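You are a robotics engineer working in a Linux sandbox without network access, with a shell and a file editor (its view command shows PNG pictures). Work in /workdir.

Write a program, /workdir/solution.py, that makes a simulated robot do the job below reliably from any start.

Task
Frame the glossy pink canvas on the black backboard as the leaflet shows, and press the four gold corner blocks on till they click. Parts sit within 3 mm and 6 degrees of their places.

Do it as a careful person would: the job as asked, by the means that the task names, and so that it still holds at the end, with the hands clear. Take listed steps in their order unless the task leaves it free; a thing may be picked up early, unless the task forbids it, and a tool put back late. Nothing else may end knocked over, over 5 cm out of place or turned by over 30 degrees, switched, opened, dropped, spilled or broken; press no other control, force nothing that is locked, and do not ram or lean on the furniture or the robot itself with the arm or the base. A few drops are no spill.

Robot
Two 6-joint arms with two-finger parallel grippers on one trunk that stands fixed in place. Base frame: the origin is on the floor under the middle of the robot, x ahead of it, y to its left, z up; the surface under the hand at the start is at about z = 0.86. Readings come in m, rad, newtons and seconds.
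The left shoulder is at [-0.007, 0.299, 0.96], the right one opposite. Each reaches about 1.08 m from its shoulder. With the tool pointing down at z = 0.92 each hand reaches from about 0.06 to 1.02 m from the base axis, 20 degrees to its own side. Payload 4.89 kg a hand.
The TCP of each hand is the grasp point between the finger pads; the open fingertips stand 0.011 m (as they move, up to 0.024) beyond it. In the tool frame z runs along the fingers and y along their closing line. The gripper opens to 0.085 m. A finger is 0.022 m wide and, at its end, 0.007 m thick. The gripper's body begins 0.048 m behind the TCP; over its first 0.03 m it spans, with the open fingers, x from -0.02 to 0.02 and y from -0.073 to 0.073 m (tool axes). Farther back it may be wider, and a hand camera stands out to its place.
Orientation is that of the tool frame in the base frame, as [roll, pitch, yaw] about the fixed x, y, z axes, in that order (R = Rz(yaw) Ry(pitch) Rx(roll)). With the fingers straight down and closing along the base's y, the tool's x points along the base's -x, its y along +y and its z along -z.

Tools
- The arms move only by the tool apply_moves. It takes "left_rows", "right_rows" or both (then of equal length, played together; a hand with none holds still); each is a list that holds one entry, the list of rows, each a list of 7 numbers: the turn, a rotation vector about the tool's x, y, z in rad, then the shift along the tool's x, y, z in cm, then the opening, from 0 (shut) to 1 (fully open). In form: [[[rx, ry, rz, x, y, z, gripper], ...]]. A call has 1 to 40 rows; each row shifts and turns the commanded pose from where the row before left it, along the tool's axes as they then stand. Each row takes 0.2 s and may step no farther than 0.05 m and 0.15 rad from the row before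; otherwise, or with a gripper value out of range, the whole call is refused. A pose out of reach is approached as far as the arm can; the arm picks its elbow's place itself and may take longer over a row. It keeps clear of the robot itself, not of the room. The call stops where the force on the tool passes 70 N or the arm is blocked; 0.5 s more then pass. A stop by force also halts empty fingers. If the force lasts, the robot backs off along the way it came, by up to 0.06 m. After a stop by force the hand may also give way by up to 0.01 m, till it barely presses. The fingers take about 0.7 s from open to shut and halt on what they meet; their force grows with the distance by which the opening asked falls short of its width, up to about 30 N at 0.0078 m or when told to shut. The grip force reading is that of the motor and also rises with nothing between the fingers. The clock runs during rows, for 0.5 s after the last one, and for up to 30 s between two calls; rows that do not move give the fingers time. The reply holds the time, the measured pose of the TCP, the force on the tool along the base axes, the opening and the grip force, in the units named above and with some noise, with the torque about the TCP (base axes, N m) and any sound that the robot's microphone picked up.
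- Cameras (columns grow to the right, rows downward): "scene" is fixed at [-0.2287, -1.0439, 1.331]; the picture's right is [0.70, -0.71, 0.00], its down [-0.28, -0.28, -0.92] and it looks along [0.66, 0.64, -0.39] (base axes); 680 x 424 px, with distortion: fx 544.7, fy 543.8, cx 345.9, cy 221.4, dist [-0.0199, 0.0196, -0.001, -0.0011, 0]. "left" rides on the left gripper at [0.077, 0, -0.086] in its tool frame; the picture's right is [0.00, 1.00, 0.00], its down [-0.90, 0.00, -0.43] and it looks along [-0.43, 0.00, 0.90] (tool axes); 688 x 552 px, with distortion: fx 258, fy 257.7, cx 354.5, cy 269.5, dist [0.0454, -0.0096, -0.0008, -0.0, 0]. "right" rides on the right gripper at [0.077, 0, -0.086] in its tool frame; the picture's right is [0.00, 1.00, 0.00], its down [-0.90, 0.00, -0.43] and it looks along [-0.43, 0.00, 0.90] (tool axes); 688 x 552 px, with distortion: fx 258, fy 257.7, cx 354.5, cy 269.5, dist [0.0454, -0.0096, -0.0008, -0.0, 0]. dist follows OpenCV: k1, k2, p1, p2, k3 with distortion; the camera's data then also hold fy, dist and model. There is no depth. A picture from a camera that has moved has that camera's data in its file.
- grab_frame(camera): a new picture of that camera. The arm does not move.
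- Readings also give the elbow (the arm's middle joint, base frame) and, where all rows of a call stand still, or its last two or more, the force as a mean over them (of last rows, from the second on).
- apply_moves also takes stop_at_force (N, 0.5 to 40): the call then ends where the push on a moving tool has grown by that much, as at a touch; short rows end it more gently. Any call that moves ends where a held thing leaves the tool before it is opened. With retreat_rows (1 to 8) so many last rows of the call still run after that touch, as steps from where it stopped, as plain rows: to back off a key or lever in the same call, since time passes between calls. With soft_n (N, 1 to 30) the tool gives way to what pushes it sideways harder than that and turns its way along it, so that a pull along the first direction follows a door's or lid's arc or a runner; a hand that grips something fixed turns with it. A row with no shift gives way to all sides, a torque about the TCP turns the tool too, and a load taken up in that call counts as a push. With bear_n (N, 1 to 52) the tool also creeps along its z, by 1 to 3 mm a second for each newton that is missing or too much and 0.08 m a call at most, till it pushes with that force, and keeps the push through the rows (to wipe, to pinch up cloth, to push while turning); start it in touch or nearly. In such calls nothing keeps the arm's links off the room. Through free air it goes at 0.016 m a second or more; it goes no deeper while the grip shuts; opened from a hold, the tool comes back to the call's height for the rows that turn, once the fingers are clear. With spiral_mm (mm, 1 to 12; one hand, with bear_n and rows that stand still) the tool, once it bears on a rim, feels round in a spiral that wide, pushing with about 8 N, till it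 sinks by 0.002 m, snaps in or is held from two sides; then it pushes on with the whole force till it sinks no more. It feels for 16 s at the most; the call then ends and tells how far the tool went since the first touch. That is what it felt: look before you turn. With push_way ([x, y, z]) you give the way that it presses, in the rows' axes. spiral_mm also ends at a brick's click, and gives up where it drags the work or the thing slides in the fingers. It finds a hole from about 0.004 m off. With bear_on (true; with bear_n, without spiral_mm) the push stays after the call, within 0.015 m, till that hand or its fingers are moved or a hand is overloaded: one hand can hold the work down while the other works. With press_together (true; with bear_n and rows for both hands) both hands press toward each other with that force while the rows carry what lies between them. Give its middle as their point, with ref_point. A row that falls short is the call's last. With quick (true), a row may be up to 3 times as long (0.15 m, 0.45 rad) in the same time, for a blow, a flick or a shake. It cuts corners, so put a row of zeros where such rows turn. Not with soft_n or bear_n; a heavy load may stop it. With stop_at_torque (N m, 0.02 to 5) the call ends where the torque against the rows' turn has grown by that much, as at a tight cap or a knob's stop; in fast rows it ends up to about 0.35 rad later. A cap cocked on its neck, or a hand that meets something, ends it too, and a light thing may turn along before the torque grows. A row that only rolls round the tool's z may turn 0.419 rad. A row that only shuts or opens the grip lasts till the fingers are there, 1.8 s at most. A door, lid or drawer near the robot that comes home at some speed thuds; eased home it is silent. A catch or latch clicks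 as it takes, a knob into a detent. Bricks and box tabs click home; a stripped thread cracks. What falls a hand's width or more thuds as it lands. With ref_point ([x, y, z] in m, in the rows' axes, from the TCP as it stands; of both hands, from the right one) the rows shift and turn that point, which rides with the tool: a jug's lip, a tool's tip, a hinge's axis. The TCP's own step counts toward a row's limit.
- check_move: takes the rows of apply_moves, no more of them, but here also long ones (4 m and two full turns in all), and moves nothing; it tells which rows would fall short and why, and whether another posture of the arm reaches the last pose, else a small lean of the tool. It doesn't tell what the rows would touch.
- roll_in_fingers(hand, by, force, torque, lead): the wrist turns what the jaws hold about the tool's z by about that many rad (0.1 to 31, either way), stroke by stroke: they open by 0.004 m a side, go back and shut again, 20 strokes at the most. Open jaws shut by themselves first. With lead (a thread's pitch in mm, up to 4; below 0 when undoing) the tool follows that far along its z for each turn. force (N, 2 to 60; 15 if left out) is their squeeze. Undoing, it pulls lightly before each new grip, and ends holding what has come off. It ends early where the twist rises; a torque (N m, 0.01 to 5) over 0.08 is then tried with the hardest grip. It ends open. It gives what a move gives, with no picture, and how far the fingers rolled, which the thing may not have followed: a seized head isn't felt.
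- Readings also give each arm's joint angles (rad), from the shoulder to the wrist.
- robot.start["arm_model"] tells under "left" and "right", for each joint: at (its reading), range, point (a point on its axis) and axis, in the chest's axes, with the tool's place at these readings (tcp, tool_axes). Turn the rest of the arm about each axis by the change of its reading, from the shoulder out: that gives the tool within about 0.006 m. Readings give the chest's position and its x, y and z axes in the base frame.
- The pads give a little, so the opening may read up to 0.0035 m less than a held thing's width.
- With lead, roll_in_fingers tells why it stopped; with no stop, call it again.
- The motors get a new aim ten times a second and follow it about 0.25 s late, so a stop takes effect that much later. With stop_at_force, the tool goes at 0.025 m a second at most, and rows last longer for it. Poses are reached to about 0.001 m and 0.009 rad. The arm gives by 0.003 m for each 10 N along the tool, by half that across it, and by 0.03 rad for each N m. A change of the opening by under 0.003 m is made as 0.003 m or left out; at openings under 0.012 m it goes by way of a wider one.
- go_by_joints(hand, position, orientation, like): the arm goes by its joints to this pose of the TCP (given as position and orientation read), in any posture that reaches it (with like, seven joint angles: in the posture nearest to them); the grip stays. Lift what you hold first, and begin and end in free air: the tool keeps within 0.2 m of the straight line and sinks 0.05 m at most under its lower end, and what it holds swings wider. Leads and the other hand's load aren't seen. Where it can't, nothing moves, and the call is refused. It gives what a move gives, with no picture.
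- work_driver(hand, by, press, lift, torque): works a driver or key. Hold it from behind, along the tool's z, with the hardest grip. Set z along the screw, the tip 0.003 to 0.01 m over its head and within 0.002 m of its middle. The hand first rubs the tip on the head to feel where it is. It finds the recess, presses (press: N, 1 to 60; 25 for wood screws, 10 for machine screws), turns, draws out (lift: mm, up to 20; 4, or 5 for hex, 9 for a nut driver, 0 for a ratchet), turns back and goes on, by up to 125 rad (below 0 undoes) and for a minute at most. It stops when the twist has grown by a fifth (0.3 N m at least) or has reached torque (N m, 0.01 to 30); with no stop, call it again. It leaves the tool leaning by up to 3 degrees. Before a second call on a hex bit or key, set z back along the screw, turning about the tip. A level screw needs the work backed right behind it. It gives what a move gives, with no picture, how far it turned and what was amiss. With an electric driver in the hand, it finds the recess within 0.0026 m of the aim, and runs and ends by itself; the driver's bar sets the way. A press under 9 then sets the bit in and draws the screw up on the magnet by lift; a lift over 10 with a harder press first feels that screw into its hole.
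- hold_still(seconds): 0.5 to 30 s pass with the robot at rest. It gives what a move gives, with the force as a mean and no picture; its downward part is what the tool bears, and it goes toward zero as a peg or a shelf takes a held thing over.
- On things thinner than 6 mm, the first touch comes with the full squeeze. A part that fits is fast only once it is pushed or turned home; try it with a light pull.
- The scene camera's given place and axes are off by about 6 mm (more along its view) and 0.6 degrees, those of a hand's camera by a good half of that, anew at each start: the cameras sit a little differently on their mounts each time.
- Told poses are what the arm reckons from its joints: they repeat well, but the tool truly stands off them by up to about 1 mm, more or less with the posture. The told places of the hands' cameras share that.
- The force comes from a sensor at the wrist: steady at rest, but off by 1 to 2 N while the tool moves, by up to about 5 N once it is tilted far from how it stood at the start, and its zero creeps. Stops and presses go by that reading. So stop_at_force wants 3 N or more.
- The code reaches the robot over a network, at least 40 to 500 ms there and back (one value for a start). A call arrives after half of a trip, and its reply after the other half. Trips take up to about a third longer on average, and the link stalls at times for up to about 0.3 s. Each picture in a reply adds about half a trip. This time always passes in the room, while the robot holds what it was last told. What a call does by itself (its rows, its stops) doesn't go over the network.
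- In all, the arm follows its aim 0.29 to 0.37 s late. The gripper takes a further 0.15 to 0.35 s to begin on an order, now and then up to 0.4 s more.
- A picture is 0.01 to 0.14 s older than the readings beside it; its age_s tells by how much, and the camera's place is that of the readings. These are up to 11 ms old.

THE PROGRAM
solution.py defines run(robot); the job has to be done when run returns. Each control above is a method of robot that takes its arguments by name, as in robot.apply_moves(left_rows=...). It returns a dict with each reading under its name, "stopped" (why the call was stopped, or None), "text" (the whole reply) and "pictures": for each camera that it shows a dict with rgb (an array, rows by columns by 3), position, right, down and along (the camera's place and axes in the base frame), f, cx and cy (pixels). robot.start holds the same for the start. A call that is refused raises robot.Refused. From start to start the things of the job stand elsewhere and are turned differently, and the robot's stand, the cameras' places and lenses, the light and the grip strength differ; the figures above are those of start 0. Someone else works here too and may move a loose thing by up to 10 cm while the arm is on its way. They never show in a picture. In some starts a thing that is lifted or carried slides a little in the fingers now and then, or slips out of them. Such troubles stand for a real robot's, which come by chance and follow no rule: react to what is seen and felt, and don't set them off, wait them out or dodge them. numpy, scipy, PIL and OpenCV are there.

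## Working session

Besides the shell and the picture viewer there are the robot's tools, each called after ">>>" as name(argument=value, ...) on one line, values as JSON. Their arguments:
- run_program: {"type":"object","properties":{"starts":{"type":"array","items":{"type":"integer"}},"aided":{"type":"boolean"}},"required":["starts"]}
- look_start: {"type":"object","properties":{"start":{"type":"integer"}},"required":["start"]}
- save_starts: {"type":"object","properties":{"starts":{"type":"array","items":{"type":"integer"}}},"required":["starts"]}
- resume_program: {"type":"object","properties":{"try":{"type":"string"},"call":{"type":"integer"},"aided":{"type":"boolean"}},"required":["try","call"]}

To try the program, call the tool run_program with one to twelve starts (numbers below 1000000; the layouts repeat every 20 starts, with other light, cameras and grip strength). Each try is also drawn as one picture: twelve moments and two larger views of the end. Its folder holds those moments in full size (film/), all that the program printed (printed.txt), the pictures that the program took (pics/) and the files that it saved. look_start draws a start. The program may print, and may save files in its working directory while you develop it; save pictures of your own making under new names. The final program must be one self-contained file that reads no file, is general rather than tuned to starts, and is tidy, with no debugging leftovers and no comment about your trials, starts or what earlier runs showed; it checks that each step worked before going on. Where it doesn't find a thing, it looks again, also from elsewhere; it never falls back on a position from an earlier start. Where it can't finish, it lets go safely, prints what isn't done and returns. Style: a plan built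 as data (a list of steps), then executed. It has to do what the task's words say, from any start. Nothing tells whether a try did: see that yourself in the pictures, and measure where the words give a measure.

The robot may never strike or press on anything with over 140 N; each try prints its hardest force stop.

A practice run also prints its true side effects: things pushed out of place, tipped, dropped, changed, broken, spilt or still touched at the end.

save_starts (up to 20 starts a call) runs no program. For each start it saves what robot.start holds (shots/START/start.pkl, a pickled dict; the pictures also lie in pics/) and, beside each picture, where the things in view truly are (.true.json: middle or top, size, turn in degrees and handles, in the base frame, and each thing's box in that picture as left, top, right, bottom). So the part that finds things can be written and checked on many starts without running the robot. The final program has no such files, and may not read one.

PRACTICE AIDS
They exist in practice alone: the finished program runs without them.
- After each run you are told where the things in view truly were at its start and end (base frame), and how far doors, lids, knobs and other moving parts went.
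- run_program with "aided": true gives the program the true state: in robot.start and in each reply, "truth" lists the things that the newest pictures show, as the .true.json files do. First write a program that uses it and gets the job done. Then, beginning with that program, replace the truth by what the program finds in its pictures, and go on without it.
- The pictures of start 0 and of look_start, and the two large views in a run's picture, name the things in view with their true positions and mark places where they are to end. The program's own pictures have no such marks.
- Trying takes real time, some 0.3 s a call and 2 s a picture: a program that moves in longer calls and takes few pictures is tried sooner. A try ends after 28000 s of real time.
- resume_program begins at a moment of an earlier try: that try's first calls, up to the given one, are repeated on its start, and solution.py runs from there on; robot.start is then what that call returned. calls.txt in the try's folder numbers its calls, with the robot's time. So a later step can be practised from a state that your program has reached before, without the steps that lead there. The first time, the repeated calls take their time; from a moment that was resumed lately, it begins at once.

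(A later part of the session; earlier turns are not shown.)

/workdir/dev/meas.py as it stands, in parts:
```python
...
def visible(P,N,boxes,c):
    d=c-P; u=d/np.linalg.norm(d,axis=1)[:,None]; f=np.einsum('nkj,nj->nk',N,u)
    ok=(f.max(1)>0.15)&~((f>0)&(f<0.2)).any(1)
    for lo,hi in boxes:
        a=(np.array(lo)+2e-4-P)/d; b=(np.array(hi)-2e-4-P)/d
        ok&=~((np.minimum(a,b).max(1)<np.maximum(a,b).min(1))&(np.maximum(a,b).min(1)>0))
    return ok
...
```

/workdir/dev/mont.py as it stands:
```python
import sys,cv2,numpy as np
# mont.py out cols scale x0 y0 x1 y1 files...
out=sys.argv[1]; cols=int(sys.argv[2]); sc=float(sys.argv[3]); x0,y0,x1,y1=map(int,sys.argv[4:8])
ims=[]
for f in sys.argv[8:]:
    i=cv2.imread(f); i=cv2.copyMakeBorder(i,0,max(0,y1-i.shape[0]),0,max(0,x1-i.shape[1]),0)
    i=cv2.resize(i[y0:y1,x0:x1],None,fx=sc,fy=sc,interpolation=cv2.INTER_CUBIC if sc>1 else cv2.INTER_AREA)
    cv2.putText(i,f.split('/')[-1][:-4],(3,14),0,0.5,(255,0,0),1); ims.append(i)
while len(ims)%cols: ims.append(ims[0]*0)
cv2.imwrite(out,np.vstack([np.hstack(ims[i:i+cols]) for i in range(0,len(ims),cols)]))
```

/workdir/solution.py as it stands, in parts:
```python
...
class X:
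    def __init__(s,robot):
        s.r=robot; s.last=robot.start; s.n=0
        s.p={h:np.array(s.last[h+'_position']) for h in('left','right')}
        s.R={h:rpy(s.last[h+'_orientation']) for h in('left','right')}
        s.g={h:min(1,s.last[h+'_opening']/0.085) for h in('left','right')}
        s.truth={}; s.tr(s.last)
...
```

View /workdir/v/a.png

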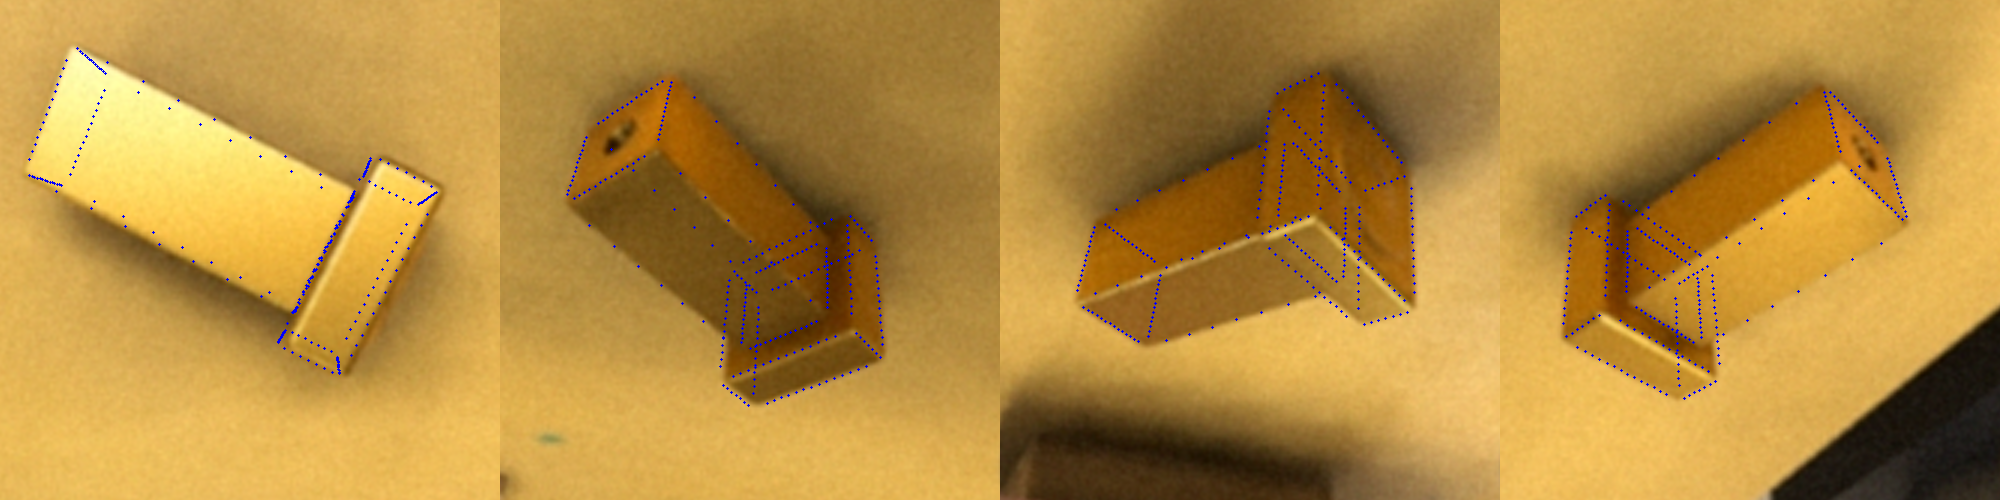

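```bash
cd /workdir/dev
cat > p1_geom.py <<'E'
"""Frames the canvas: canvas on the riser, four bars on their dowels, four corner blocks on their pins."""
import itertools

import cv2
import numpy as np
from scipy import ndimage
from scipy.spatial.transform import Rotation

HANDS = ("left", "right")
OTHER = {"left": "right", "right": "left"}
TABLE = 0.86
FULL_OPENING = 0.085
QUARTER = np.pi / 2
X, Y, Z = np.eye(3)
DOWN = np.diag([-1.0, 1.0, -1.0])


class Setback(Exception):
    """A step did not come out as it should."""


# ---------------------------------------------------------------- poses

def turn(vector):
    return Rotation.from_rotvec(vector).as_matrix()


def rotvec(matrix):
    return Rotation.from_matrix(matrix[:3, :3]).as_rotvec()


def pose(place=(0, 0, 0), axes=np.eye(3)):
    out = np.eye(4)
    out[:3, :3], out[:3, 3] = axes, place
    return out


def flat(x, y, z, yaw):
    return pose((x, y, z), turn(Z * yaw))


def carry(frame, points):
    return points @ frame[:3, :3].T + frame[:3, 3]


def inverse(frame):
    return pose(-frame[:3, :3].T @ frame[:3, 3], frame[:3, :3].T)


def nudged(frame, change):
    """The frame shifted and turned along its own axes."""
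    return frame @ pose(change[:3], turn(change[3:]))


def shifted(frame, shift):
    """The frame shifted along the base axes."""
    return pose(shift) @ frame


def at_height(frame, z):
    return shifted(frame, Z * (z - frame[2, 3]))


def yaw_of(frame):
    return np.arctan2(frame[1, 0], frame[0, 0])


def wrapped(angle, period=2 * np.pi):
    return (angle + period / 2) % period - period / 2


def norm(vector):
    return np.linalg.norm(vector, axis=-1)


def gap(a, b):
    return norm(a[:3, 3] - b[:3, 3])


def pointing(heading, tilt=0.0, lean=0.0):
    """Tool axes: fingers down, camera behind, then tilted toward the heading and leaned sideways."""
    return turn(Z * heading) @ turn(-Y * tilt) @ turn(X * lean) @ DOWN


def swing_and_heading(frame):
    """Splits the tool's axes into a heading and the shortest swing away from straight down."""
    axis = np.cross(-Z, frame[:3, 2])
    swing = axis / max(norm(axis), 1e-9) * np.arctan2(norm(axis), -frame[2, 2])
    return swing, yaw_of(turn(-swing) @ frame[:3, :3] @ DOWN)


# ---------------------------------------------------------------- shapes

def slab(length, width, foot, top, x=0.0, y=0.0):
    return (x - length / 2, y - width / 2, foot), (x + length / 2, y + width / 2, top)


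class Shape:
    """A part made of boxes, with points sampled along their edges."""

    def __init__(self, boxes, step=0.005):
        self.boxes = np.array(boxes, float)
        points, along, faces, widths = [], [], [], []
        axes = np.eye(3)
        for box, a, (i, j) in itertools.product(self.boxes, range(3), itertools.product((0, 1), repeat=2)):
            b, c = (a + 1) % 3, (a + 2) % 3
            size = box[1] - box[0]
            count = int(size[a] / step)
            for k in range(count):
                point = box[0] + size * (axes[a] * (k + 1) / (count + 1) + axes[b] * i + axes[c] * j)
                points.append(point)
                along.append(axes[a])
                faces.append((axes[b] * (2 * i - 1), axes[c] * (2 * j - 1)))
                widths.append((size[c], size[b]))
        self.points, self.along, self.faces, self.widths = map(np.array, (points, along, faces, widths))

    def hides(self, points, eye, margin):
        """Which points lie behind this shape, seen from the eye (all in the shape's frame)."""
        way = eye - points
        way[np.abs(way) < 1e-9] = 1e-9
        a = (self.boxes[:, :1] - margin - points) / way
        b = (self.boxes[:, 1:] + margin - points) / way
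        enter, leave = np.minimum(a, b).max(2), np.maximum(a, b).min(2)
        return ((enter < leave) & (leave > 0) & (enter < 1)).any(0)

    def distance(self, points):
        outside = np.maximum(self.boxes[:, :1] - points, points - self.boxes[:, 1:])
        return (norm(np.maximum(outside, 0)) + np.minimum(outside.max(2), 0)).min(0)


BOARD_TOP, LEDGE, RISER_TOP, PIN_TOP, DOWEL_TOP, PIN_RING = 0.0085, 0.0225, 0.032, 0.0235, 0.0205, 0.09
CANVAS_SIDE, CANVAS_HEIGHT, STAND_HEIGHT = 0.15, 0.018, 0.03
BAR_LENGTH, BAR_WIDTH, BAR_HEIGHT = 0.161, 0.018, 0.046
SHAFT, SHAFT_LENGTH, CAP, BLOCK_HEIGHT = 0.019, 0.046, 0.03, 0.056

BOARD = Shape([slab(0.204, 0.204, 0, BOARD_TOP), slab(0.1, 0.1, BOARD_TOP, LEDGE),
               slab(0.075, 0.075, LEDGE, RISER_TOP)])
CANVAS = Shape([slab(CANVAS_SIDE, CANVAS_SIDE, 0, CANVAS_HEIGHT)])
STAND = Shape([slab(0.1, 0.1, 0, STAND_HEIGHT)])
BAR = Shape([slab(BAR_LENGTH, BAR_WIDTH, 0, BAR_HEIGHT)], 0.003)
BLOCK = Shape([slab(SHAFT, SHAFT, 0, SHAFT_LENGTH), slab(CAP, CAP, SHAFT_LENGTH, BLOCK_HEIGHT)], 0.0025)
HOLDER = Shape([slab(0.208, 0.04, 0, 0.008)] + [slab(0.006, 0.006, 0.008, 0.02, x) for x in (-0.078, -0.026, 0.026, 0.078)],
               0.0125)

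CANVAS_SEAT = flat(0, 0, LEDGE, 0)
BAR_SEATS = [flat(0, 0, 0, k * QUARTER) @ flat(0, PIN_RING, BOARD_TOP, 0) for k in range(4)]
BLOCK_SEATS = [flat(0, 0, 0, k * QUARTER) @ flat(PIN_RING, PIN_RING, BOARD_TOP, 0) for k in range(4)]


def tip_reach(opening):
    """How far the fingertips stand beyond the TCP; they swing on an arc."""
    return np.sqrt(0.057 ** 2 - (opening / 2 - 0.0055) ** 2) - 0.033


def gripper_shape(opening):
    tip, half = tip_reach(opening), opening / 2
    boxes = [((-0.04, -0.04, -0.25), (0.04, 0.04, -0.08)), ((-0.02, -0.04, -0.08), (0.02, 0.04, -0.048)),
             ((-0.06, -0.02, -0.11), (-0.03, 0.02, -0.07))]
    for side in (1, -1):
        for x, inner, outer, back, front in ((0.011, half, half + 0.008, tip - 0.025, tip),
                                             (0.013, half, half + 0.018, tip - 0.045, tip - 0.025),
                                             (0.02, half / 2, 0.056 + 0.4 * half, -0.08, tip - 0.045)):
            y = sorted((side * inner, side * outer))
            boxes.append(((-x, y[0], back), (x, y[1], front)))
    return Shape(boxes, 1.0)
E
cat > p2_vision.py <<'E'


# ---------------------------------------------------------------- pictures

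class View:
    """A picture of a hand's camera, with the grippers that may stand in it."""

    def __init__(self, picture, hand, arms):
        self.hand, self.mount = hand, arms.mount[hand]
        self.image = cv2.GaussianBlur(picture["rgb"].astype(np.float32), (0, 0), 0.8)
        self.told = pose(picture["position"], np.array([picture["right"], picture["down"], picture["along"]]).T)
        self.bias = arms.bias[hand]
        self.focal = np.array([picture["f"], picture.get("fy", picture["f"])])
        self.middle = np.array([picture["cx"], picture["cy"]])
        self.dist = np.array(picture.get("dist", np.zeros(5)))
        self.tool = arms.pose(hand)
        self.grippers = [(gripper_shape(arms.opening(h)), arms.pose(h)) for h in HANDS]
        self.grain = max(1.0, float(np.median(norm(self.image[:, 2:] - self.image[:, :-2]))) / 2)

    def camera(self, mount=None):
        return shifted(nudged(self.told, self.mount if mount is None else mount), self.bias)

    def project(self, points, mount=None):
        seen = carry(inverse(self.camera(mount)), points)
        depth = np.maximum(seen[..., 2], 1e-3)
        x, y = np.clip(seen[..., 0] / depth, -2, 2), np.clip(seen[..., 1] / depth, -2, 2)
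        k1, k2, p1, p2, k3 = self.dist
        r = x * x + y * y
        bend = 1 + r * (k1 + r * (k2 + r * k3))
        return np.stack([x * bend + 2 * p1 * x * y + p2 * (r + 2 * x * x),
                         y * bend + 2 * p2 * x * y + p1 * (r + 2 * y * y)], -1) * self.focal + self.middle

    def inside(self, pixels, border=4):
        return ((pixels > border) & (pixels < np.array(self.image.shape[1::-1]) - 1 - border)).all(-1)

    def sample(self, pixels, image=None):
        """The picture's values at an array of pixels of shape (rows, columns, 2)."""
        return cv2.remap(self.image if image is None else image, pixels.astype(np.float32), None,
                         cv2.INTER_LINEAR, borderMode=cv2.BORDER_REPLICATE)

    def in_sight(self, points, others=()):
        eye = self.camera()[:3, 3]
        free = self.inside(self.project(points))
        for shape, frame in [*self.grippers, *others]:
            back = inverse(frame)
            free &= ~shape.hides(carry(back, points), carry(back, eye), 0.0012)
        return free

    def edges(self, shape, frame, others=()):
        """The shape's visible edge points: their numbers, pixels, and normals in the picture."""
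        eye = carry(inverse(frame), self.camera()[:3, 3])
        sight = eye - shape.points
        facing = np.einsum("nkj,nj->nk", shape.faces, sight) / norm(sight)[:, None]
        breadth = facing * shape.widths / norm(sight)[:, None] * self.focal[0]
        outline = facing.min(1) < 0
        clear = (facing.max(1) > 0) & (outline | (breadth.min(1) > 3))
        index = np.flatnonzero(clear & ~shape.hides(shape.points, eye, -1e-4))
        index = index[self.in_sight(carry(frame, shape.points[index]), others)]
        pixels = self.project(carry(frame, shape.points[index]))
        run = self.project(carry(frame, shape.points[index] + 1e-3 * shape.along[index])) - pixels
        keep = norm(run) > 0.2 * self.focal[0] * 1e-3 / norm(sight[index])
        return index[keep], pixels[keep], run[keep, ::-1] * (-1, 1) / norm(run[keep])[:, None]

    def seek(self, pixels, normals, reach):
        """The strongest nearby edge along each normal: its offset in pixels and its strength over the grain."""
        if not len(pixels):
            return np.zeros(0), np.zeros(0)
        steps = np.arange(-reach - 1, reach + 1.01, 0.5)
        line = pixels[:, None] + normals[:, None] * steps[:, None]
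        side = normals[:, None, ::-1] * (-1.5, 1.5)
        profile = (self.sample(line - side) + self.sample(line) + self.sample(line + side)) / 3
        slope, steps = norm(profile[:, 2:] - profile[:, :-2]), steps[1:-1]
        left, middle, right = slope[:, :-2], slope[:, 1:-1], slope[:, 2:]
        merit = np.sqrt(middle) * (middle >= left) * (middle >= right) * np.exp(-0.5 * (steps[1:-1] / reach) ** 2)
        best = (np.arange(len(pixels)), merit.argmax(1))
        fine = (left[best] - right[best]) / np.minimum(left[best] - 2 * middle[best] + right[best], -1e-6) / 4
        return steps[1:-1][best[1]] + np.clip(fine, -0.5, 0.5), middle[best] * (merit[best] > 0) / self.grain


def fit(views, parts, start, spread, others=(), reaches=(8, 6, 4, 3, 2, 2), mount=None):
    """Moves a frame till the edges of its parts lie on the pictures' edges.

    parts lists (shape, pose in the frame); spread is the doubt about the frame along and about its own axes.
    With a mount, that of the views' camera is fitted too, in place. Gives the frame and the share of edges met.
    """
    spread = np.array([*spread, *(MOUNT_DOUBT if mount is not None else ())], float)
    state = np.zeros(len(spread))
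    if mount is not None:
        state[6:] = mount
    share = 0.0
    for reach in reaches:
        frame, found = nudged(start, state[:6]), []
        for view in views:
            points, aims, normals, weights = [], [], [], []
            for k, (shape, seat) in enumerate(parts):
                rest = [(s, frame @ p) for n, (s, p) in enumerate(parts) if n != k]
                index, pixels, normal = view.edges(shape, frame @ seat, [*others, *rest])
                offset, strength = view.seek(pixels, normal, reach)
                points.append(carry(seat, shape.points[index]))
                aims.append(pixels + normal * offset[:, None])
                normals.append(normal)
                weights.append(np.clip(strength / 2 - 0.75, 0, 1))
            found.append([np.concatenate(item) for item in (points, aims, normals, weights)])
        weight = np.concatenate([item[3] for item in found])
        if len(weight) < 12:
            return start, 0.0

        def misses(s):
            moved, camera = nudged(start, s[:6]), s[6:] if mount is not None else None
            return np.concatenate([((view.project(carry(moved, p), camera) - aim) * n).sum(1)
                                   for view, (p, aim, n, _) in zip(views, found)])

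        miss = misses(state)
        slopes = np.array([(misses(state + step) - miss) * 1e3 for step in np.diag(spread * 1e-3)]).T
        step = np.zeros(len(state))
        for _ in range(6):
            trust = weight / (1 + ((miss + slopes @ step) / (reach / 4)) ** 2) * min(1.0, (2 / reach) ** 2)
            step = -np.linalg.solve(slopes.T @ (slopes * trust[:, None]) + np.eye(len(state)),
                                    slopes.T @ (miss * trust) + state / spread)
        state += step * spread
        if mount is not None:
            mount[:] = state[6:]
        share = float(np.mean(weight * np.exp(-0.5 * (miss + slopes @ step) ** 2)))
    return nudged(start, state[:6]), share


MOUNT_DOUBT = (0.004, 0.004, 0.004, 0.006, 0.006, 0.006)
ITSELF = np.eye(4)
E
cat > p3_arms.py <<'E'


# ---------------------------------------------------------------- arms

CAMERA = np.array([0.077, 0.0, -0.086])


class Arms:
    """Both arms, moved by poses in the base frame."""

    def __init__(self, robot):
        self.robot, self.reading = robot, robot.start
        self.mount = {hand: np.zeros(6) for hand in HANDS}
        self.bias = {hand: np.zeros(3) for hand in HANDS}
        self.grip = {hand: self.opening(hand) for hand in HANDS}

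    def pose(self, hand):
        axes = Rotation.from_euler("xyz", self.reading[hand + "_orientation"]).as_matrix()
        return pose(self.reading[hand + "_position"] + self.bias[hand], axes)

    def opening(self, hand):
        return float(np.clip(self.reading[hand + "_opening"], 0, FULL_OPENING))

    def force(self, hand):
        return np.array(self.reading[hand + "_wrist_force"])

    def look(self, hand):
        reply = self.robot.grab_frame(camera=hand)
        self.reading = {**self.reading, **reply}
        return View(reply["pictures"][hand], hand, self)

    def path(self, hand, goals, step):
        """Poses from the tool's through the goals; the heading never passes through the wrist's stop."""
        poses = [self.pose(hand)]
        for goal in goals:
            here = poses[-1]
            (swing, heading), (last_swing, last_heading) = swing_and_heading(here), swing_and_heading(goal)
            angle = np.hypot(norm(last_swing - swing), last_heading - heading)
            count = int(max(gap(here, goal) / step, angle / 0.12)) + 1
            for t in np.arange(1, count + 1) / count:
                axes = turn(swing + t * (last_swing - swing)) @ pointing(heading + t * (last_heading - heading))
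                poses.append(pose(here[:3, 3] + t * (goal[:3, 3] - here[:3, 3]), axes))
        return poses

    def rows(self, hand, poses):
        steps = [inverse(a) @ b for a, b in zip(poses, poses[1:])]
        opening = min(1.0, self.grip[hand] / FULL_OPENING)
        return [[*map(float, rotvec(s)), *map(float, s[:3, 3] * 100), opening] for s in steps]

    def play(self, paths, rest=0, **options):
        """Runs the paths together; gives the reason of a stop, if any."""
        count = max(map(len, paths.values())) + rest
        rows = {hand: self.rows(hand, poses + poses[-1:] * (count - len(poses))) for hand, poses in paths.items()}
        for first in range(0, count - 1, 40):
            self.reading = self.robot.apply_moves(
                **{hand + "_rows": [rows[hand][first:first + 40]] for hand in rows}, **options)
            if self.reading["stopped"]:
                break
        return self.reading["stopped"]

    def move(self, hand, *goals, step=0.04, **options):
        return self.play({hand: self.path(hand, goals, step)}, **options)

    def move_both(self, goals, step=0.04, **options):
        return self.play({hand: self.path(hand, way, step) for hand, way in goals.items()}, **options)

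    def settle(self, hand, goal, **options):
        """Goes to the goal and takes out what the arm falls short by."""
        for _ in range(3):
            stopped = self.move(hand, goal, **options)
            here = self.pose(hand)
            if stopped or gap(here, goal) < 0.0003 and norm(rotvec(inverse(here) @ goal)) < 0.004:
                break
        return stopped

    def set_grip(self, hand, opening):
        self.grip[hand] = opening
        self.play({hand: [self.pose(hand)]}, rest=1)
        return self.opening(hand)


def eye_on(target, distance, heading, tilt=0.0, above=0.2):
    """The tool's pose at which its camera sees the target at that distance, a little above the picture's middle."""
    axes = pointing(heading, tilt)
    sight = np.array([-np.sin(0.443 - above), 0, np.cos(0.443 - above)])
    return pose(target - axes @ (CAMERA + sight * distance), axes)
E
cat > hooks.py <<'E'


# ---- dev hooks
import pickle, time
np.set_printoptions(precision=4, suppress=True, linewidth=170)
TRUTH = []
_look, _play = Arms.look, Arms.play
COUNT = [0]
VERBOSE = [True]
def look(self, hand):
    v = _look(self, hand); COUNT[0] += 1; v.number = COUNT[0]
    if self.reading.get('truth'): TRUTH[:] = self.reading['truth']
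    pic = self.reading['pictures'][hand]
    pickle.dump(dict(pic=pic, hand=hand, reading={k: x for k, x in self.reading.items() if k != 'pictures'}, mount={h: m.copy() for h, m in self.mount.items()}, bias={h: m.copy() for h, m in self.bias.items()}), open('v%03d.pkl' % COUNT[0], 'wb'))
    if VERBOSE[0]: print('   look', COUNT[0], hand)
    return v
def play(self, paths, rest=0, **o):
    s = _play(self, paths, rest, **o); r = self.reading
    extra = [l for l in r['text'].split('\n') if not l.startswith(('left_', 'right_', 'chest', 'clock')) and 'joints allow' not in l]
    if VERBOSE[0]:
        print('   t%.0f' % r['clock'], *['%s %s e%s F%s op %.1f' % (h[0], np.round(self.pose(h)[:3, 3] * 1000, 1), np.round((self.pose(h) - p[-1])[:3, 3] * 1000, 1), r[h + '_wrist_force'], r[h + '_opening'] * 1000) for h, p in paths.items()], *o.keys(), *extra)
    return s
Arms.look, Arms.play = look, play
def fmt(T):
    return '%s rpy%s' % (np.round(T[:3, 3] * 1000, 1), np.round(Rotation.from_matrix(T[:3, :3]).as_euler('xyz', degrees=True), 1))
def true_poses(things, name):
    out = []
    for t in things:
        if t['name'] != name: continue
        c, yaw = np.array(t['centre']), np.radians(t['yaw'])
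        if name == 'corner block':
            out.append(pose(c, turn(Z * (yaw + np.pi)) @ turn(Y * np.radians(t['tilt']))) @ pose((0, 0, -0.0285)))
        else:
            out.append(flat(c[0], c[1], c[2] - t['size'][2] / 2, yaw))
    return out
E
cat > e3.py <<'E'
def calibrate(a, board):
    out = {}
    for hand in HANDS:
        side = 1 if hand == 'left' else -1
        a.move(OTHER[hand], pose((0.38, board[1, 3] - side * 0.3, 1.16), pointing(0)))
        views = []
        a.move(hand, pose((*board[:2, 3], 1.14), pointing(0)))
        for heading, tilt, dist in ((side * 1.5, -0.15, 0.21), (0, 0.3, 0.24), (-side * 1.5, -0.15, 0.21)):
            a.move(hand, eye_on(board[:3, 3] + Z * 0.02, dist, heading, tilt)); views.append(a.look(hand))
        T, share = fit(views, [(BOARD, ITSELF)], board, (.005, .005, .003, .002, .002, .03), reaches=(14, 10, 7, 5, 3, 2, 2), mount=a.mount[hand])
        print(hand, fmt(T), share, a.mount[hand]); out[hand] = T
        a.move(hand, at_height(a.pose(hand), 1.14))
    mean = (out['left'][:3, 3] + out['right'][:3, 3]) / 2; mean[2] = TABLE
    for h in HANDS: a.bias[h][:] = mean - out[h][:3, 3]
    return flat(*mean, (yaw_of(out['left']) + yaw_of(out['right'])) / 2)
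def square(T): return T @ flat(0, 0, 0, wrapped(yaw_of(T), QUARTER) - yaw_of(T))
def run(robot):
    a = Arms(robot); tr = robot.start['truth']
    board = square(true_poses(tr, 'frame backboard')[0]); canvas = square(true_poses(tr, 'glossy pink canvas')[0])
    board = calibrate(a, board)
    def hands(T, out, up):
        return {h: T @ pose((0, s * (0.075 + 0.011 + out), 0.004 + tip_reach(0.06) + up), pointing(-s * QUARTER)) for h, s in (('left', 1), ('right', -1))}
    a.grip = {h: 0.06 for h in HANDS}
    a.move('left', hands(canvas, 0.01, 0.15)['left'])
    a.move_both({h: [p] for h, p in hands(canvas, 0.01, 0.06).items()})
    vs = [a.look(h) for h in HANDS]
    canvas, share = fit(vs, [(CANVAS, ITSELF)], canvas, (.005, .005, .002, .005, .005, .03)); print('canvas', fmt(canvas), share)
    for v in vs: print(fmt(fit([v], [(CANVAS, ITSELF)], canvas, (.005, .005, .0005, .002, .002, .03))[0]))
    a.move_both({h: [p] for h, p in hands(canvas, 0.005, 0.0).items()}, step=0.02)
    a.move_both({h: [p] for h, p in hands(canvas, 0.0005, 0.0).items()})
    def ref():
        l, r = a.pose('left'), a.pose('right'); return [float(x) for x in carry(inverse(r), (l[:3, 3] + r[:3, 3]) / 2)]
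    a.play({h: [a.pose(h)] for h in HANDS}, rest=6, bear_n=10, press_together=True, ref_point=ref())
    def shift(d, n, **o):
        return a.play({h: [shifted(a.pose(h), np.array(d) * k / n) for k in range(n + 1)] for h in HANDS}, **o)
    shift((0, 0, 0.02), 4, bear_n=10, press_together=True, ref_point=ref())
    vs = [a.look(h) for h in HANDS]
    c2, share = fit(vs, [(CANVAS, ITSELF)], shifted(canvas, Z * 0.02), (.005, .005, .005, .03, .03, .03)); print('canvas', fmt(c2), share)
    goal = board @ CANVAS_SEAT
    d = goal[:3, 3] + Z * 0.025 - c2[:3, 3]
    shift(d, 12, bear_n=10, press_together=True, ref_point=ref())
    vs = [a.look(h) for h in HANDS]
    c3, share = fit(vs, [(CANVAS, ITSELF)], shifted(c2, d), (.005, .005, .005, .03, .03, .03)); print('canvas', fmt(c3), share)
    b, share = fit(vs, [(BOARD, ITSELF)], board, (.005, .005, .0005, .001, .001, .03), [(CANVAS, c3)]); print('board', fmt(b), share)
    # rigid correction in position mode
    M = (b @ CANVAS_SEAT @ pose((0, 0, 0.014))) @ inverse(c3)
    a.move_both({h: [M @ a.pose(h)] for h in HANDS}, step=0.005)
    shift((0, 0, -0.016), 8, stop_at_force=5)
    vs = [a.look(h) for h in HANDS]
    c4, share = fit(vs, [(CANVAS, ITSELF)], goal, (.005, .005, .005, .03, .03, .03)); print('canvas', fmt(c4), share)
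    a.move_both({h: [a.pose(h) @ pose((0.006, 0, 0)), a.pose(h) @ pose((0.006, 0, -0.07))] for h in HANDS}, step=0.02)
    vs = [a.look(h) for h in HANDS]
    c4, share = fit(vs, [(CANVAS, ITSELF)], goal, (.005, .005, .005, .03, .03, .03)); print('canvas', fmt(c4), share)
    b, share = fit(vs, [(BOARD, ITSELF)], board, (.005, .005, .0005, .001, .001, .03), [(CANVAS, c4)]); print('board', fmt(b), share)
E
cat p1_geom.py p2_vision.py p3_arms.py hooks.py e3.py > ../solution.py
```

```text
(no output)
```

>>> run_program(starts=[0], aided=true)

```text
start 0: the program ran to its end; ended at 56 s after 38 calls; force stops 0; side effects: none; picture: runs/004_start0/film.png
truly, at the start (base frame, m): frame backboard middle [0.393, -0.162, 0.876], turned -90.0 degrees; glossy pink canvas middle [0.388, 0.034, 0.899], turned -89.0 degrees; frame bar middle [0.406, -0.305, 0.883], turned 0.0 degrees; frame bar middle [0.395, -0.351, 0.883], turned -3.0 degrees; frame bar middle [0.401, -0.39, 0.883], turned 0.0 degrees; frame bar middle [0.443, -0.447, 0.883], turned -12.0 degrees; corner block middle [0.555, 0.118, 0.877], turned -15.0 degrees; corner block middle [0.537, 0.275, 0.873], turned 98.0 degrees; corner block middle [0.342, 0.2, 0.873], turned -116.0 degrees; corner block middle [0.654, -0.038, 0.873], turned -141.0 degrees; stir stick middle [0.598, 0.177, 0.937], turned -35.0 degrees; painting block middle [0.388, 0.034, 0.875], turned -89.0 degrees; corner block holder middle [0.517, 0.09, 0.87], turned -90.0 degrees; stir stick middle [0.604, 0.226, 0.937], turned -157.0 degrees; stir stick middle [0.643, 0.197, 0.937], turned 82.0 degrees; dust pick middle [0.605, 0.03, 0.865], turned 94.0 degrees
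truly, at the end (base frame, m): frame backboard middle [0.393, -0.163, 0.876], turned -90.0 degrees; glossy pink canvas middle [0.391, -0.095, 0.895], turned -92.0 degrees; frame bar middle [0.406, -0.305, 0.883], turned 0.0 degrees; frame bar middle [0.395, -0.351, 0.883], turned -3.0 degrees; frame bar middle [0.401, -0.39, 0.883], turned 0.0 degrees; frame bar middle [0.443, -0.447, 0.883], turned -12.0 degrees; corner block middle [0.555, 0.118, 0.877], turned -15.0 degrees; corner block middle [0.537, 0.275, 0.873], turned 98.0 degrees; corner block middle [0.342, 0.2, 0.873], turned -116.0 degrees; corner block middle [0.654, -0.038, 0.873], turned -141.0 degrees; painting block middle [0.388, 0.033, 0.875], turned -89.0 degrees; corner block holder middle [0.517, 0.09, 0.87], turned -90.0 degrees; dust pick middle [0.605, 0.03, 0.865], turned 94.0 degrees; stick pot middle [0.615, 0.2, 0.895], turned 90.0 degrees; stir stick middle [0.604, 0.226, 0.937], turned -157.0 degrees; brush case lid middle [0.686, -0.497, 0.898], turned to -0.0 degrees (shut 0.0, open 105.0)
truly, parts that move: brush case lid turns from 0 (shut) to 105 (open) degrees: -0 at the start, -0 to -0 on the way, -0 at the end; alcohol spray bottle trigger turns from 0 (shut) to 20 (open) degrees: -0 at the start, -0 to -0 on the way, -0 at the end
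391.4 -160.9  859.3] rpy[ 0.1  0.1 -0.3] 0.9606442166561266 [-0.0043  0.0015 -0.006  -0.0007  0.0009  0.0035]
   t34 r [ 395.3 -118.5 1139.7] e[-0.6 -0.3 -0.3] F[0.2, -0.4, -0.1] op 85.2
   t37 l [ 386.6  130.6 1063.6] e[0.2 0.6 1.1] F[0.6, -0.2, 0.5] op 60.4
   t39 l [386.8 129.5 972.2] e[ 0.4 -0.5 -0.3] F[0.2, -0.3, 0.1] op 60.4 r [389.9 -61.9 972.5] e[0.3 0.1 0.1] F[-0.3, -0.1, 0.3] op 60.4
   look 7 left
   look 8 right
canvas [388.2  34.  890.5] rpy[0.1 0.2 1.1] 0.8400437145677198
[388.   33.8 890.3] rpy[0.1 0.2 1.3]
[387.9  34.3 890.1] rpy[0.1 0.2 1.1]
   t41 l [386.5 125.4 913.1] e[-0.   0.4 -0. ] F[0.5, -0.3, 0.7] op 60.4 r [390.  -56.8 912.3] e[-0.1  0.2 -0.5] F[0.1, -0.1, 0.4] op 60.4
   t42 l [386.6 120.6 913.3] e[-0.   0.1  0.2] F[-0.1, 1.5, 1.0] op 60.4 r [390.2 -52.6 914.1] e[ 0.2 -0.1  1.3] F[-0.4, -0.7, -0.1] op 60.4
   t44 l [386.2 116.6 913.3] e[-0.4 -4.   0. ] F[0.3, 5.4, 1.2] op 60.4 r [390.3 -50.1 913.4] e[ 0.1  2.5 -0.7] F[0.1, -5.1, -0.2] op 60.4 bear_n press_together ref_point
   t45 l [386.2 115.6 932.3] e[ 0. -1. -1.] F[0.0, 7.7, -1.3] op 60.4 r [390.3 -48.1 932.6] e[ 0.   2.  -0.8] F[0.4, -8.0, -0.6] op 60.4 bear_n press_together ref_point
   look 9 left
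   look 10 right
canvas [388.1  33.3 914.2] rpy[-0.5  0.4  1.1] 0.7004503403028101
   t49 l [389.6 -80.2 928.2] e[-0.6 -0.6  2.6] F[0.2, 0.4, 0.4] op 60.4 r [ 393.4 -243.7  925.5] e[-0.9 -0.4 -0.4] F[-0.3, -0.2, 0.1] op 60.4 bear_n press_together ref_point
   look 11 left
   look 12 right
canvas [ 389.2 -159.   910.8] rpy[0.7 0.5 0.1] 0.5534453120666424
board [ 392.4 -161.8  860.4] rpy[ 0.   0.  -0.2] 0.6021761406338727
   t52 l [392.1 -82.  920.6] e[-1.   0.8  7.3] F[-5.1, 6.0, 19.5] op 62.4 r [ 396.4 -246.   913.1] e[0.3 0.3 0.3] F[-0.3, -0.1, 0.3] op 60.4
   t53 l [393.2 -82.1 922.5] e[ 1.1 -0.1 17.9] F[-0.8, 3.0, 6.3] op 60.4 r [ 395.5 -245.8  910.6] e[-0.9  0.2 13.5] F[-0.1, -0.3, 0.2] op 60.4 stop_at_force stopped in row 3 (left hand): the force on the tool changed by as much as was asked; the commanded pose now lies on the row's line, as far along as the tool got
   look 13 left
   look 14 right
canvas [ 389.7 -161.4  882.8] rpy[ 0.6  0.1 -0.2] 0.33866276658567757
   t55 l [393.  -76.1 990.3] e[-0.4 -1.2 -2.1] F[0.4, 0.0, -0.8] op 59.6 r [ 396.1 -251.8  980.4] e[ 0.6 -0.9 -0.3] F[-0.5, -0.4, -0.3] op 60.4
   look 15 left
   look 16 right
canvas [ 390.9 -158.9  887.3] rpy[-0.4 -0.8  1.7] 0.3551649371511446
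board [ 392.3 -161.8  860.3] rpy[-0.   0.   0.2] 0.7702383271962154
```

```bash
cd /workdir; cat $(ls -d runs/* | tail -1)/printed.txt | grep -v look | cut -c1-330
```

```text
   t1 r [ 379.6 -461.8 1159.7] e[-0.4  0.2 -0.3] F[0.1, -0.2, 0.1] op 85.2
   t3 l [ 392.7 -162.  1140.4] e[-0.3 -0.   0.4] F[0.9, 0.5, -0.1] op 85.2
   t6 l [ 396.4 -118.3  992. ] e[ 0.3  0.  -0.1] F[-0.2, 0.0, 0.7] op 85.2
   t10 l [ 368.  -161.9 1024.7] e[ 0.   0.1 -0.9] F[-0.2, -0.5, -0.6] op 85.2
   t14 l [ 396.  -205.2  992.8] e[-0.1  0.5  0.7] F[0.0, 0.2, 0.1] op 85.2
left [ 392.8 -162.9  858.5] rpy[ 0.1  0.1 -0.1] 0.9623016922623396 [ 0.0018  0.0007  0.0003 -0.0007  0.0031  0.0012]
   t16 l [ 396.1 -205.6 1139.8] e[ 0.1 -0.4 -0.2] F[0.1, -0.2, -0.8] op 85.2
   t19 l [ 380.8  138.1 1160.6] e[0.8 0.1 0.6] F[-0.4, -0.6, -0.3] op 85.2
   t21 r [ 392.3 -161.9 1140.1] e[-0.7  0.1  0.1] F[0.2, -0.3, 0.1] op 85.2
   t25 r [ 397.2 -205.3  991.2] e[ 1.1  0.4 -0.9] F[-0.1, -0.1, 0.5] op 85.2
   t28 r [ 368.  -162.4 1026.1] e[ 0.  -0.4  0.5] F[-0.7, -0.6, -0.1] op 85.2
   t32 r [ 395.9 -118.2  992.1] e[-0.2  0.1  0. ] F[-0.1, 0.0, 0.3] op 85.2
right [ 391.4 -160.9  859.3] rpy[ 0.1  0.1 -0.3] 0.9606442166561266 [-0.0043  0.0015 -0.006  -0.0007  0.0009  0.0035]
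   t34 r [ 395.3 -118.5 1139.7] e[-0.6 -0.3 -0.3] F[0.2, -0.4, -0.1] op 85.2
   t37 l [ 386.6  130.6 1063.6] e[0.2 0.6 1.1] F[0.6, -0.2, 0.5] op 60.4
   t39 l [386.8 129.5 972.2] e[ 0.4 -0.5 -0.3] F[0.2, -0.3, 0.1] op 60.4 r [389.9 -61.9 972.5] e[0.3 0.1 0.1] F[-0.3, -0.1, 0.3] op 60.4
canvas [388.2  34.  890.5] rpy[0.1 0.2 1.1] 0.8400437145677198
[388.   33.8 890.3] rpy[0.1 0.2 1.3]
[387.9  34.3 890.1] rpy[0.1 0.2 1.1]
   t41 l [386.5 125.4 913.1] e[-0.   0.4 -0. ] F[0.5, -0.3, 0.7] op 60.4 r [390.  -56.8 912.3] e[-0.1  0.2 -0.5] F[0.1, -0.1, 0.4] op 60.4
   t42 l [386.6 120.6 913.3] e[-0.   0.1  0.2] F[-0.1, 1.5, 1.0] op 60.4 r [390.2 -52.6 914.1] e[ 0.2 -0.1  1.3] F[-0.4, -0.7, -0.1] op 60.4
   t44 l [386.2 116.6 913.3] e[-0.4 -4.   0. ] F[0.3, 5.4, 1.2] op 60.4 r [390.3 -50.1 913.4] e[ 0.1  2.5 -0.7] F[0.1, -5.1, -0.2] op 60.4 bear_n press_together ref_point
   t45 l [386.2 115.6 932.3] e[ 0. -1. -1.] F[0.0, 7.7, -1.3] op 60.4 r [390.3 -48.1 932.6] e[ 0.   2.  -0.8] F[0.4, -8.0, -0.6] op 60.4 bear_n press_together ref_point
canvas [388.1  33.3 914.2] rpy[-0.5  0.4  1.1] 0.7004503403028101
   t49 l [389.6 -80.2 928.2] e[-0.6 -0.6  2.6] F[0.2, 0.4, 0.4] op 60.4 r [ 393.4 -243.7  925.5] e[-0.9 -0.4 -0.4] F[-0.3, -0.2, 0.1] op 60.4 bear_n press_together ref_point
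canvas [ 389.2 -159.   910.8] rpy[0.7 0.5 0.1] 0.5534453120666424
board [ 392.4 -161.8  860.4] rpy[ 0.   0.  -0.2] 0.6021761406338727
   t52 l [392.1 -82.  920.6] e[-1.   0.8  7.3] F[-5.1, 6.0, 19.5] op 62.4 r [ 396.4 -246.   913.1] e[0.3 0.3 0.3] F[-0.3, -0.1, 0.3] op 60.4
   t53 l [393.2 -82.1 922.5] e[ 1.1 -0.1 17.9] F[-0.8, 3.0, 6.3] op 60.4 r [ 395.5 -245.8  910.6] e[-0.9  0.2 13.5] F[-0.1, -0.3, 0.2] op 60.4 stop_at_force stopped in row 3 (left hand): the force on the tool changed by as much as was asked; the commanded pose now lies on the row's line, as far along as the tool got
canvas [ 389.7 -161.4  882.8] rpy[ 0.6  0.1 -0.2] 0.33866276658567757
   t55 l [393.  -76.1 990.3] e[-0.4 -1.2 -2.1] F[0.4, 0.0, -0.8] op 59.6 r [ 396.1 -251.8  980.4] e[ 0.6 -0.9 -0.3] F[-0.5, -0.4, -0.3] op 60.4
canvas [ 390.9 -158.9  887.3] rpy[-0.4 -0.8  1.7] 0.3551649371511446
board [ 392.3 -161.8  860.3] rpy[-0.   0.   0.2] 0.7702383271962154
```

View /workdir/runs/004_start0/film.png

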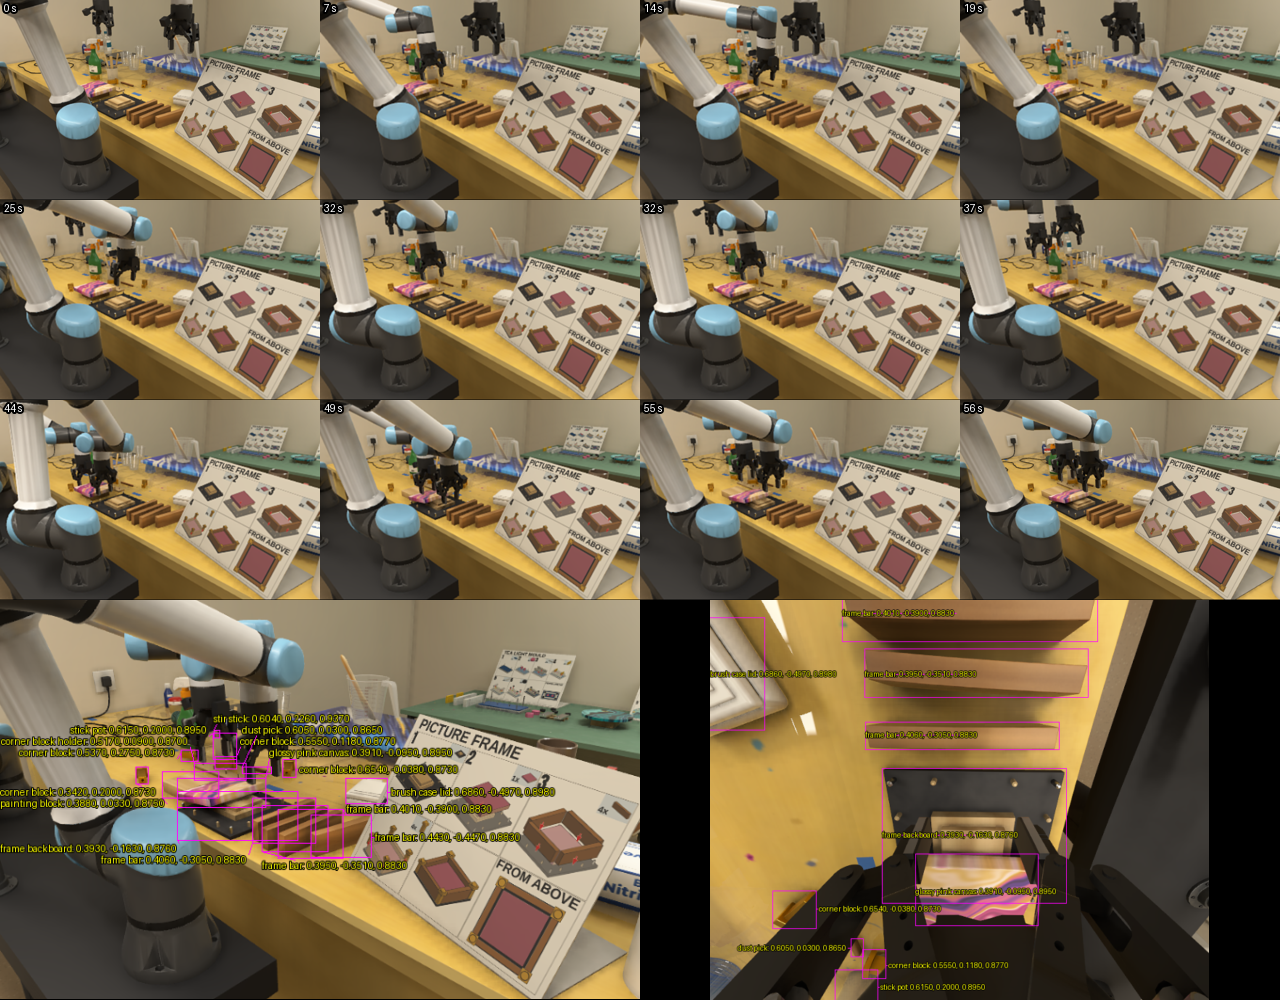

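```bash
cd /workdir; R=runs/004_start0; cat $R/calls.txt | tail -18 | cut -c1-150; ls $R/pics/*.png | tr '\n' ' '; python3 dev/mont.py v/a.jpg 4 0.7 0 0 688 480 $(ls $R/pics/*.png | tail -8)
```

```text
21 38.9 s grab_frame
22 39.1 s grab_frame
23 40.6 s apply_moves
24 41.7 s apply_moves
25 43.6 s apply_moves
26 45.1 s apply_moves
27 45.2 s grab_frame
28 45.5 s grab_frame
29 48.7 s apply_moves
30 48.9 s grab_frame
31 49.1 s grab_frame
32 51.6 s apply_moves
33 52.9 s apply_moves
34 53.0 s grab_frame
35 53.3 s grab_frame
36 55.1 s apply_moves
37 55.3 s grab_frame
38 55.5 s grab_frame
runs/004_start0/pics/000_left.png runs/004_start0/pics/000_right.png runs/004_start0/pics/000_scene.png runs/004_start0/pics/005_left.png runs/004_start0/pics/007_left.png runs/004_start0/pics/010_left.png runs/004_start0/pics/017_right.png runs/004_start0/pics/019_right.png runs/004_start0/pics/022_right.png runs/004_start0/pics/027_left.png runs/004_start0/pics/028_right.png runs/004_start0/pics/034_left.png runs/004_start0/pics/035_right.png runs/004_start0/pics/038_left.png runs/004_start0/pics/039_right.png runs/004_start0/pics/042_left.png runs/004_start0/pics/043_right.png runs/004_start0/pics/046_left.png runs/004_start0/pics/047_right.png 
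```

View /workdir/v/a.jpg

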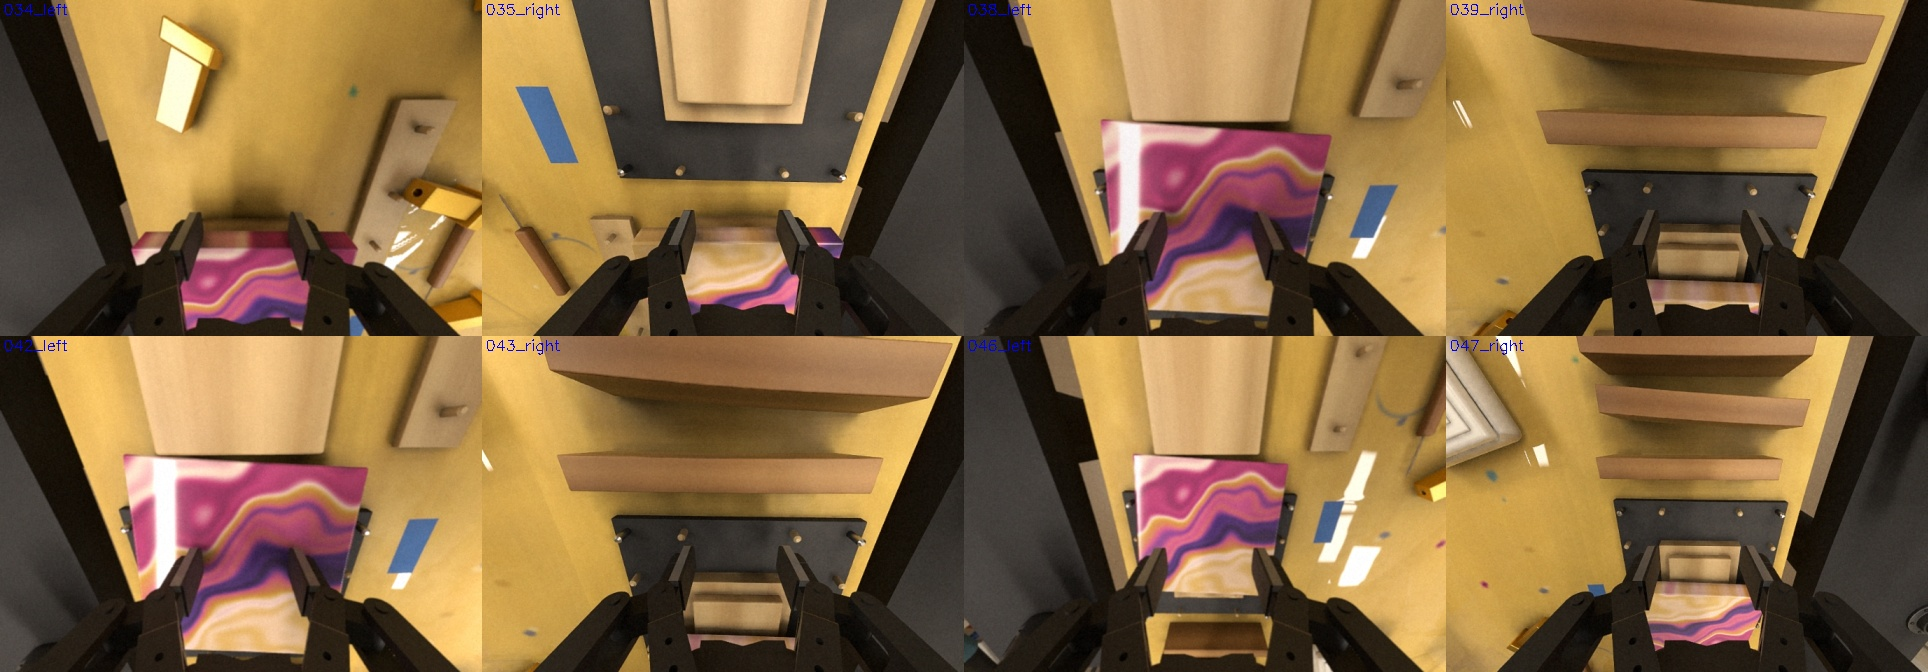

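```bash
cd /workdir/dev; cat > off.py <<'E'
import os,sys,glob,json
src=''.join(open('/workdir/dev/'+f).read() for f in ('p1_geom.py','p2_vision.py','p2b_find.py','p3_arms.py','hooks.py') if os.path.exists('/workdir/dev/'+f))
exec(compile(src,'lib','exec'))
class FakeRobot:
    def __init__(s,r): s.start=r
def load(run,n,mount=None,bias=None):
    d=pickle.load(open(glob.glob(f'/workdir/runs/{run}*')[0]+'/v%03d.pkl'%n,'rb')); a=Arms(FakeRobot(d['reading'])); a.mount=mount or d['mount']; a.bias=bias or d['bias']
    v=View(d['pic'],d['hand'],a); v.rgb=d['pic']['rgb']; v.truth=d['reading'].get('truth'); v.arms=a; v.reading=d['reading']; return v
def draw(v,items,sc=2,crop=None,others=(),allpts=False):
    im=cv2.resize(v.rgb[:,:,::-1],None,fx=sc,fy=sc,interpolation=cv2.INTER_CUBIC)
    cols=[(255,0,0),(0,0,255),(0,255,0),(255,0,255),(255,255,0)]
    for k,(s,T) in enumerate(items):
        px=v.project(carry(T,s.points)) if allpts else v.edges(s,T,[*others,*[it for j,it in enumerate(items) if j!=k]])[1]
        for u in px: cv2.circle(im,tuple(int(a) for a in((u+.5)*sc)),1,cols[k%5],-1)
    if crop is not None:
        if len(crop)==3:
            c=v.project(np.array(crop[0])); x0=int(np.clip(c[0]-crop[1]//2,0,688-crop[1])); y0=int(np.clip(c[1]-crop[2]//2,0,552-crop[2])); crop=(x0,y0,x0+crop[1],y0+crop[2])
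        im=im[int(crop[1]*sc):int(crop[3]*sc),int(crop[0]*sc):int(crop[2]*sc)]
    return im
def sheet(ims,cols,name='a.jpg'):
    ims=list(ims)
    while len(ims)%cols: ims.append(ims[0]*0)
    cv2.imwrite('/workdir/v/'+name,np.vstack([np.hstack(ims[i:i+cols]) for i in range(0,len(ims),cols)]))
E
python3 - <<'E'
exec(open('/workdir/dev/off.py').read())
ims=[]
for n in (7,9,8,10):
    v=load('004',n); print(fmt(v.tool), v.reading[v.hand+'_torque'], v.reading[v.hand+'_wrist_force'])
    g=gripper_shape(v.arms.opening(v.hand)); g=Shape(g.boxes[[3,6]],0.002)
    it=[(g,v.tool)]
    if n>8: it.append((CANVAS,pose((.3881,.0333,.9095),turn(Z*0.019))))
    ims.append(draw(v,it,3,(180,280,520,420),allpts=True))
sheet(ims,2)
E
```

```text
[386.8 129.5 972.2] rpy[179.6  -0.1  90.9] [0.03, 0.03, 0.01] [0.2, -0.3, 0.1]
[386.2 115.6 932.3] rpy[-179.7   -0.4   91.4] [0.07, 0.01, -0.05] [0.0, 7.7, -1.3]
[389.9 -61.9 972.5] rpy[179.8  -0.1 -88.7] [0.01, -0.06, 0.0] [-0.3, -0.1, 0.3]
[390.3 -48.1 932.6] rpy[179.8  -0.1 -88.6] [-0.05, 0.04, 0.03] [0.4, -8.0, -0.6]
```

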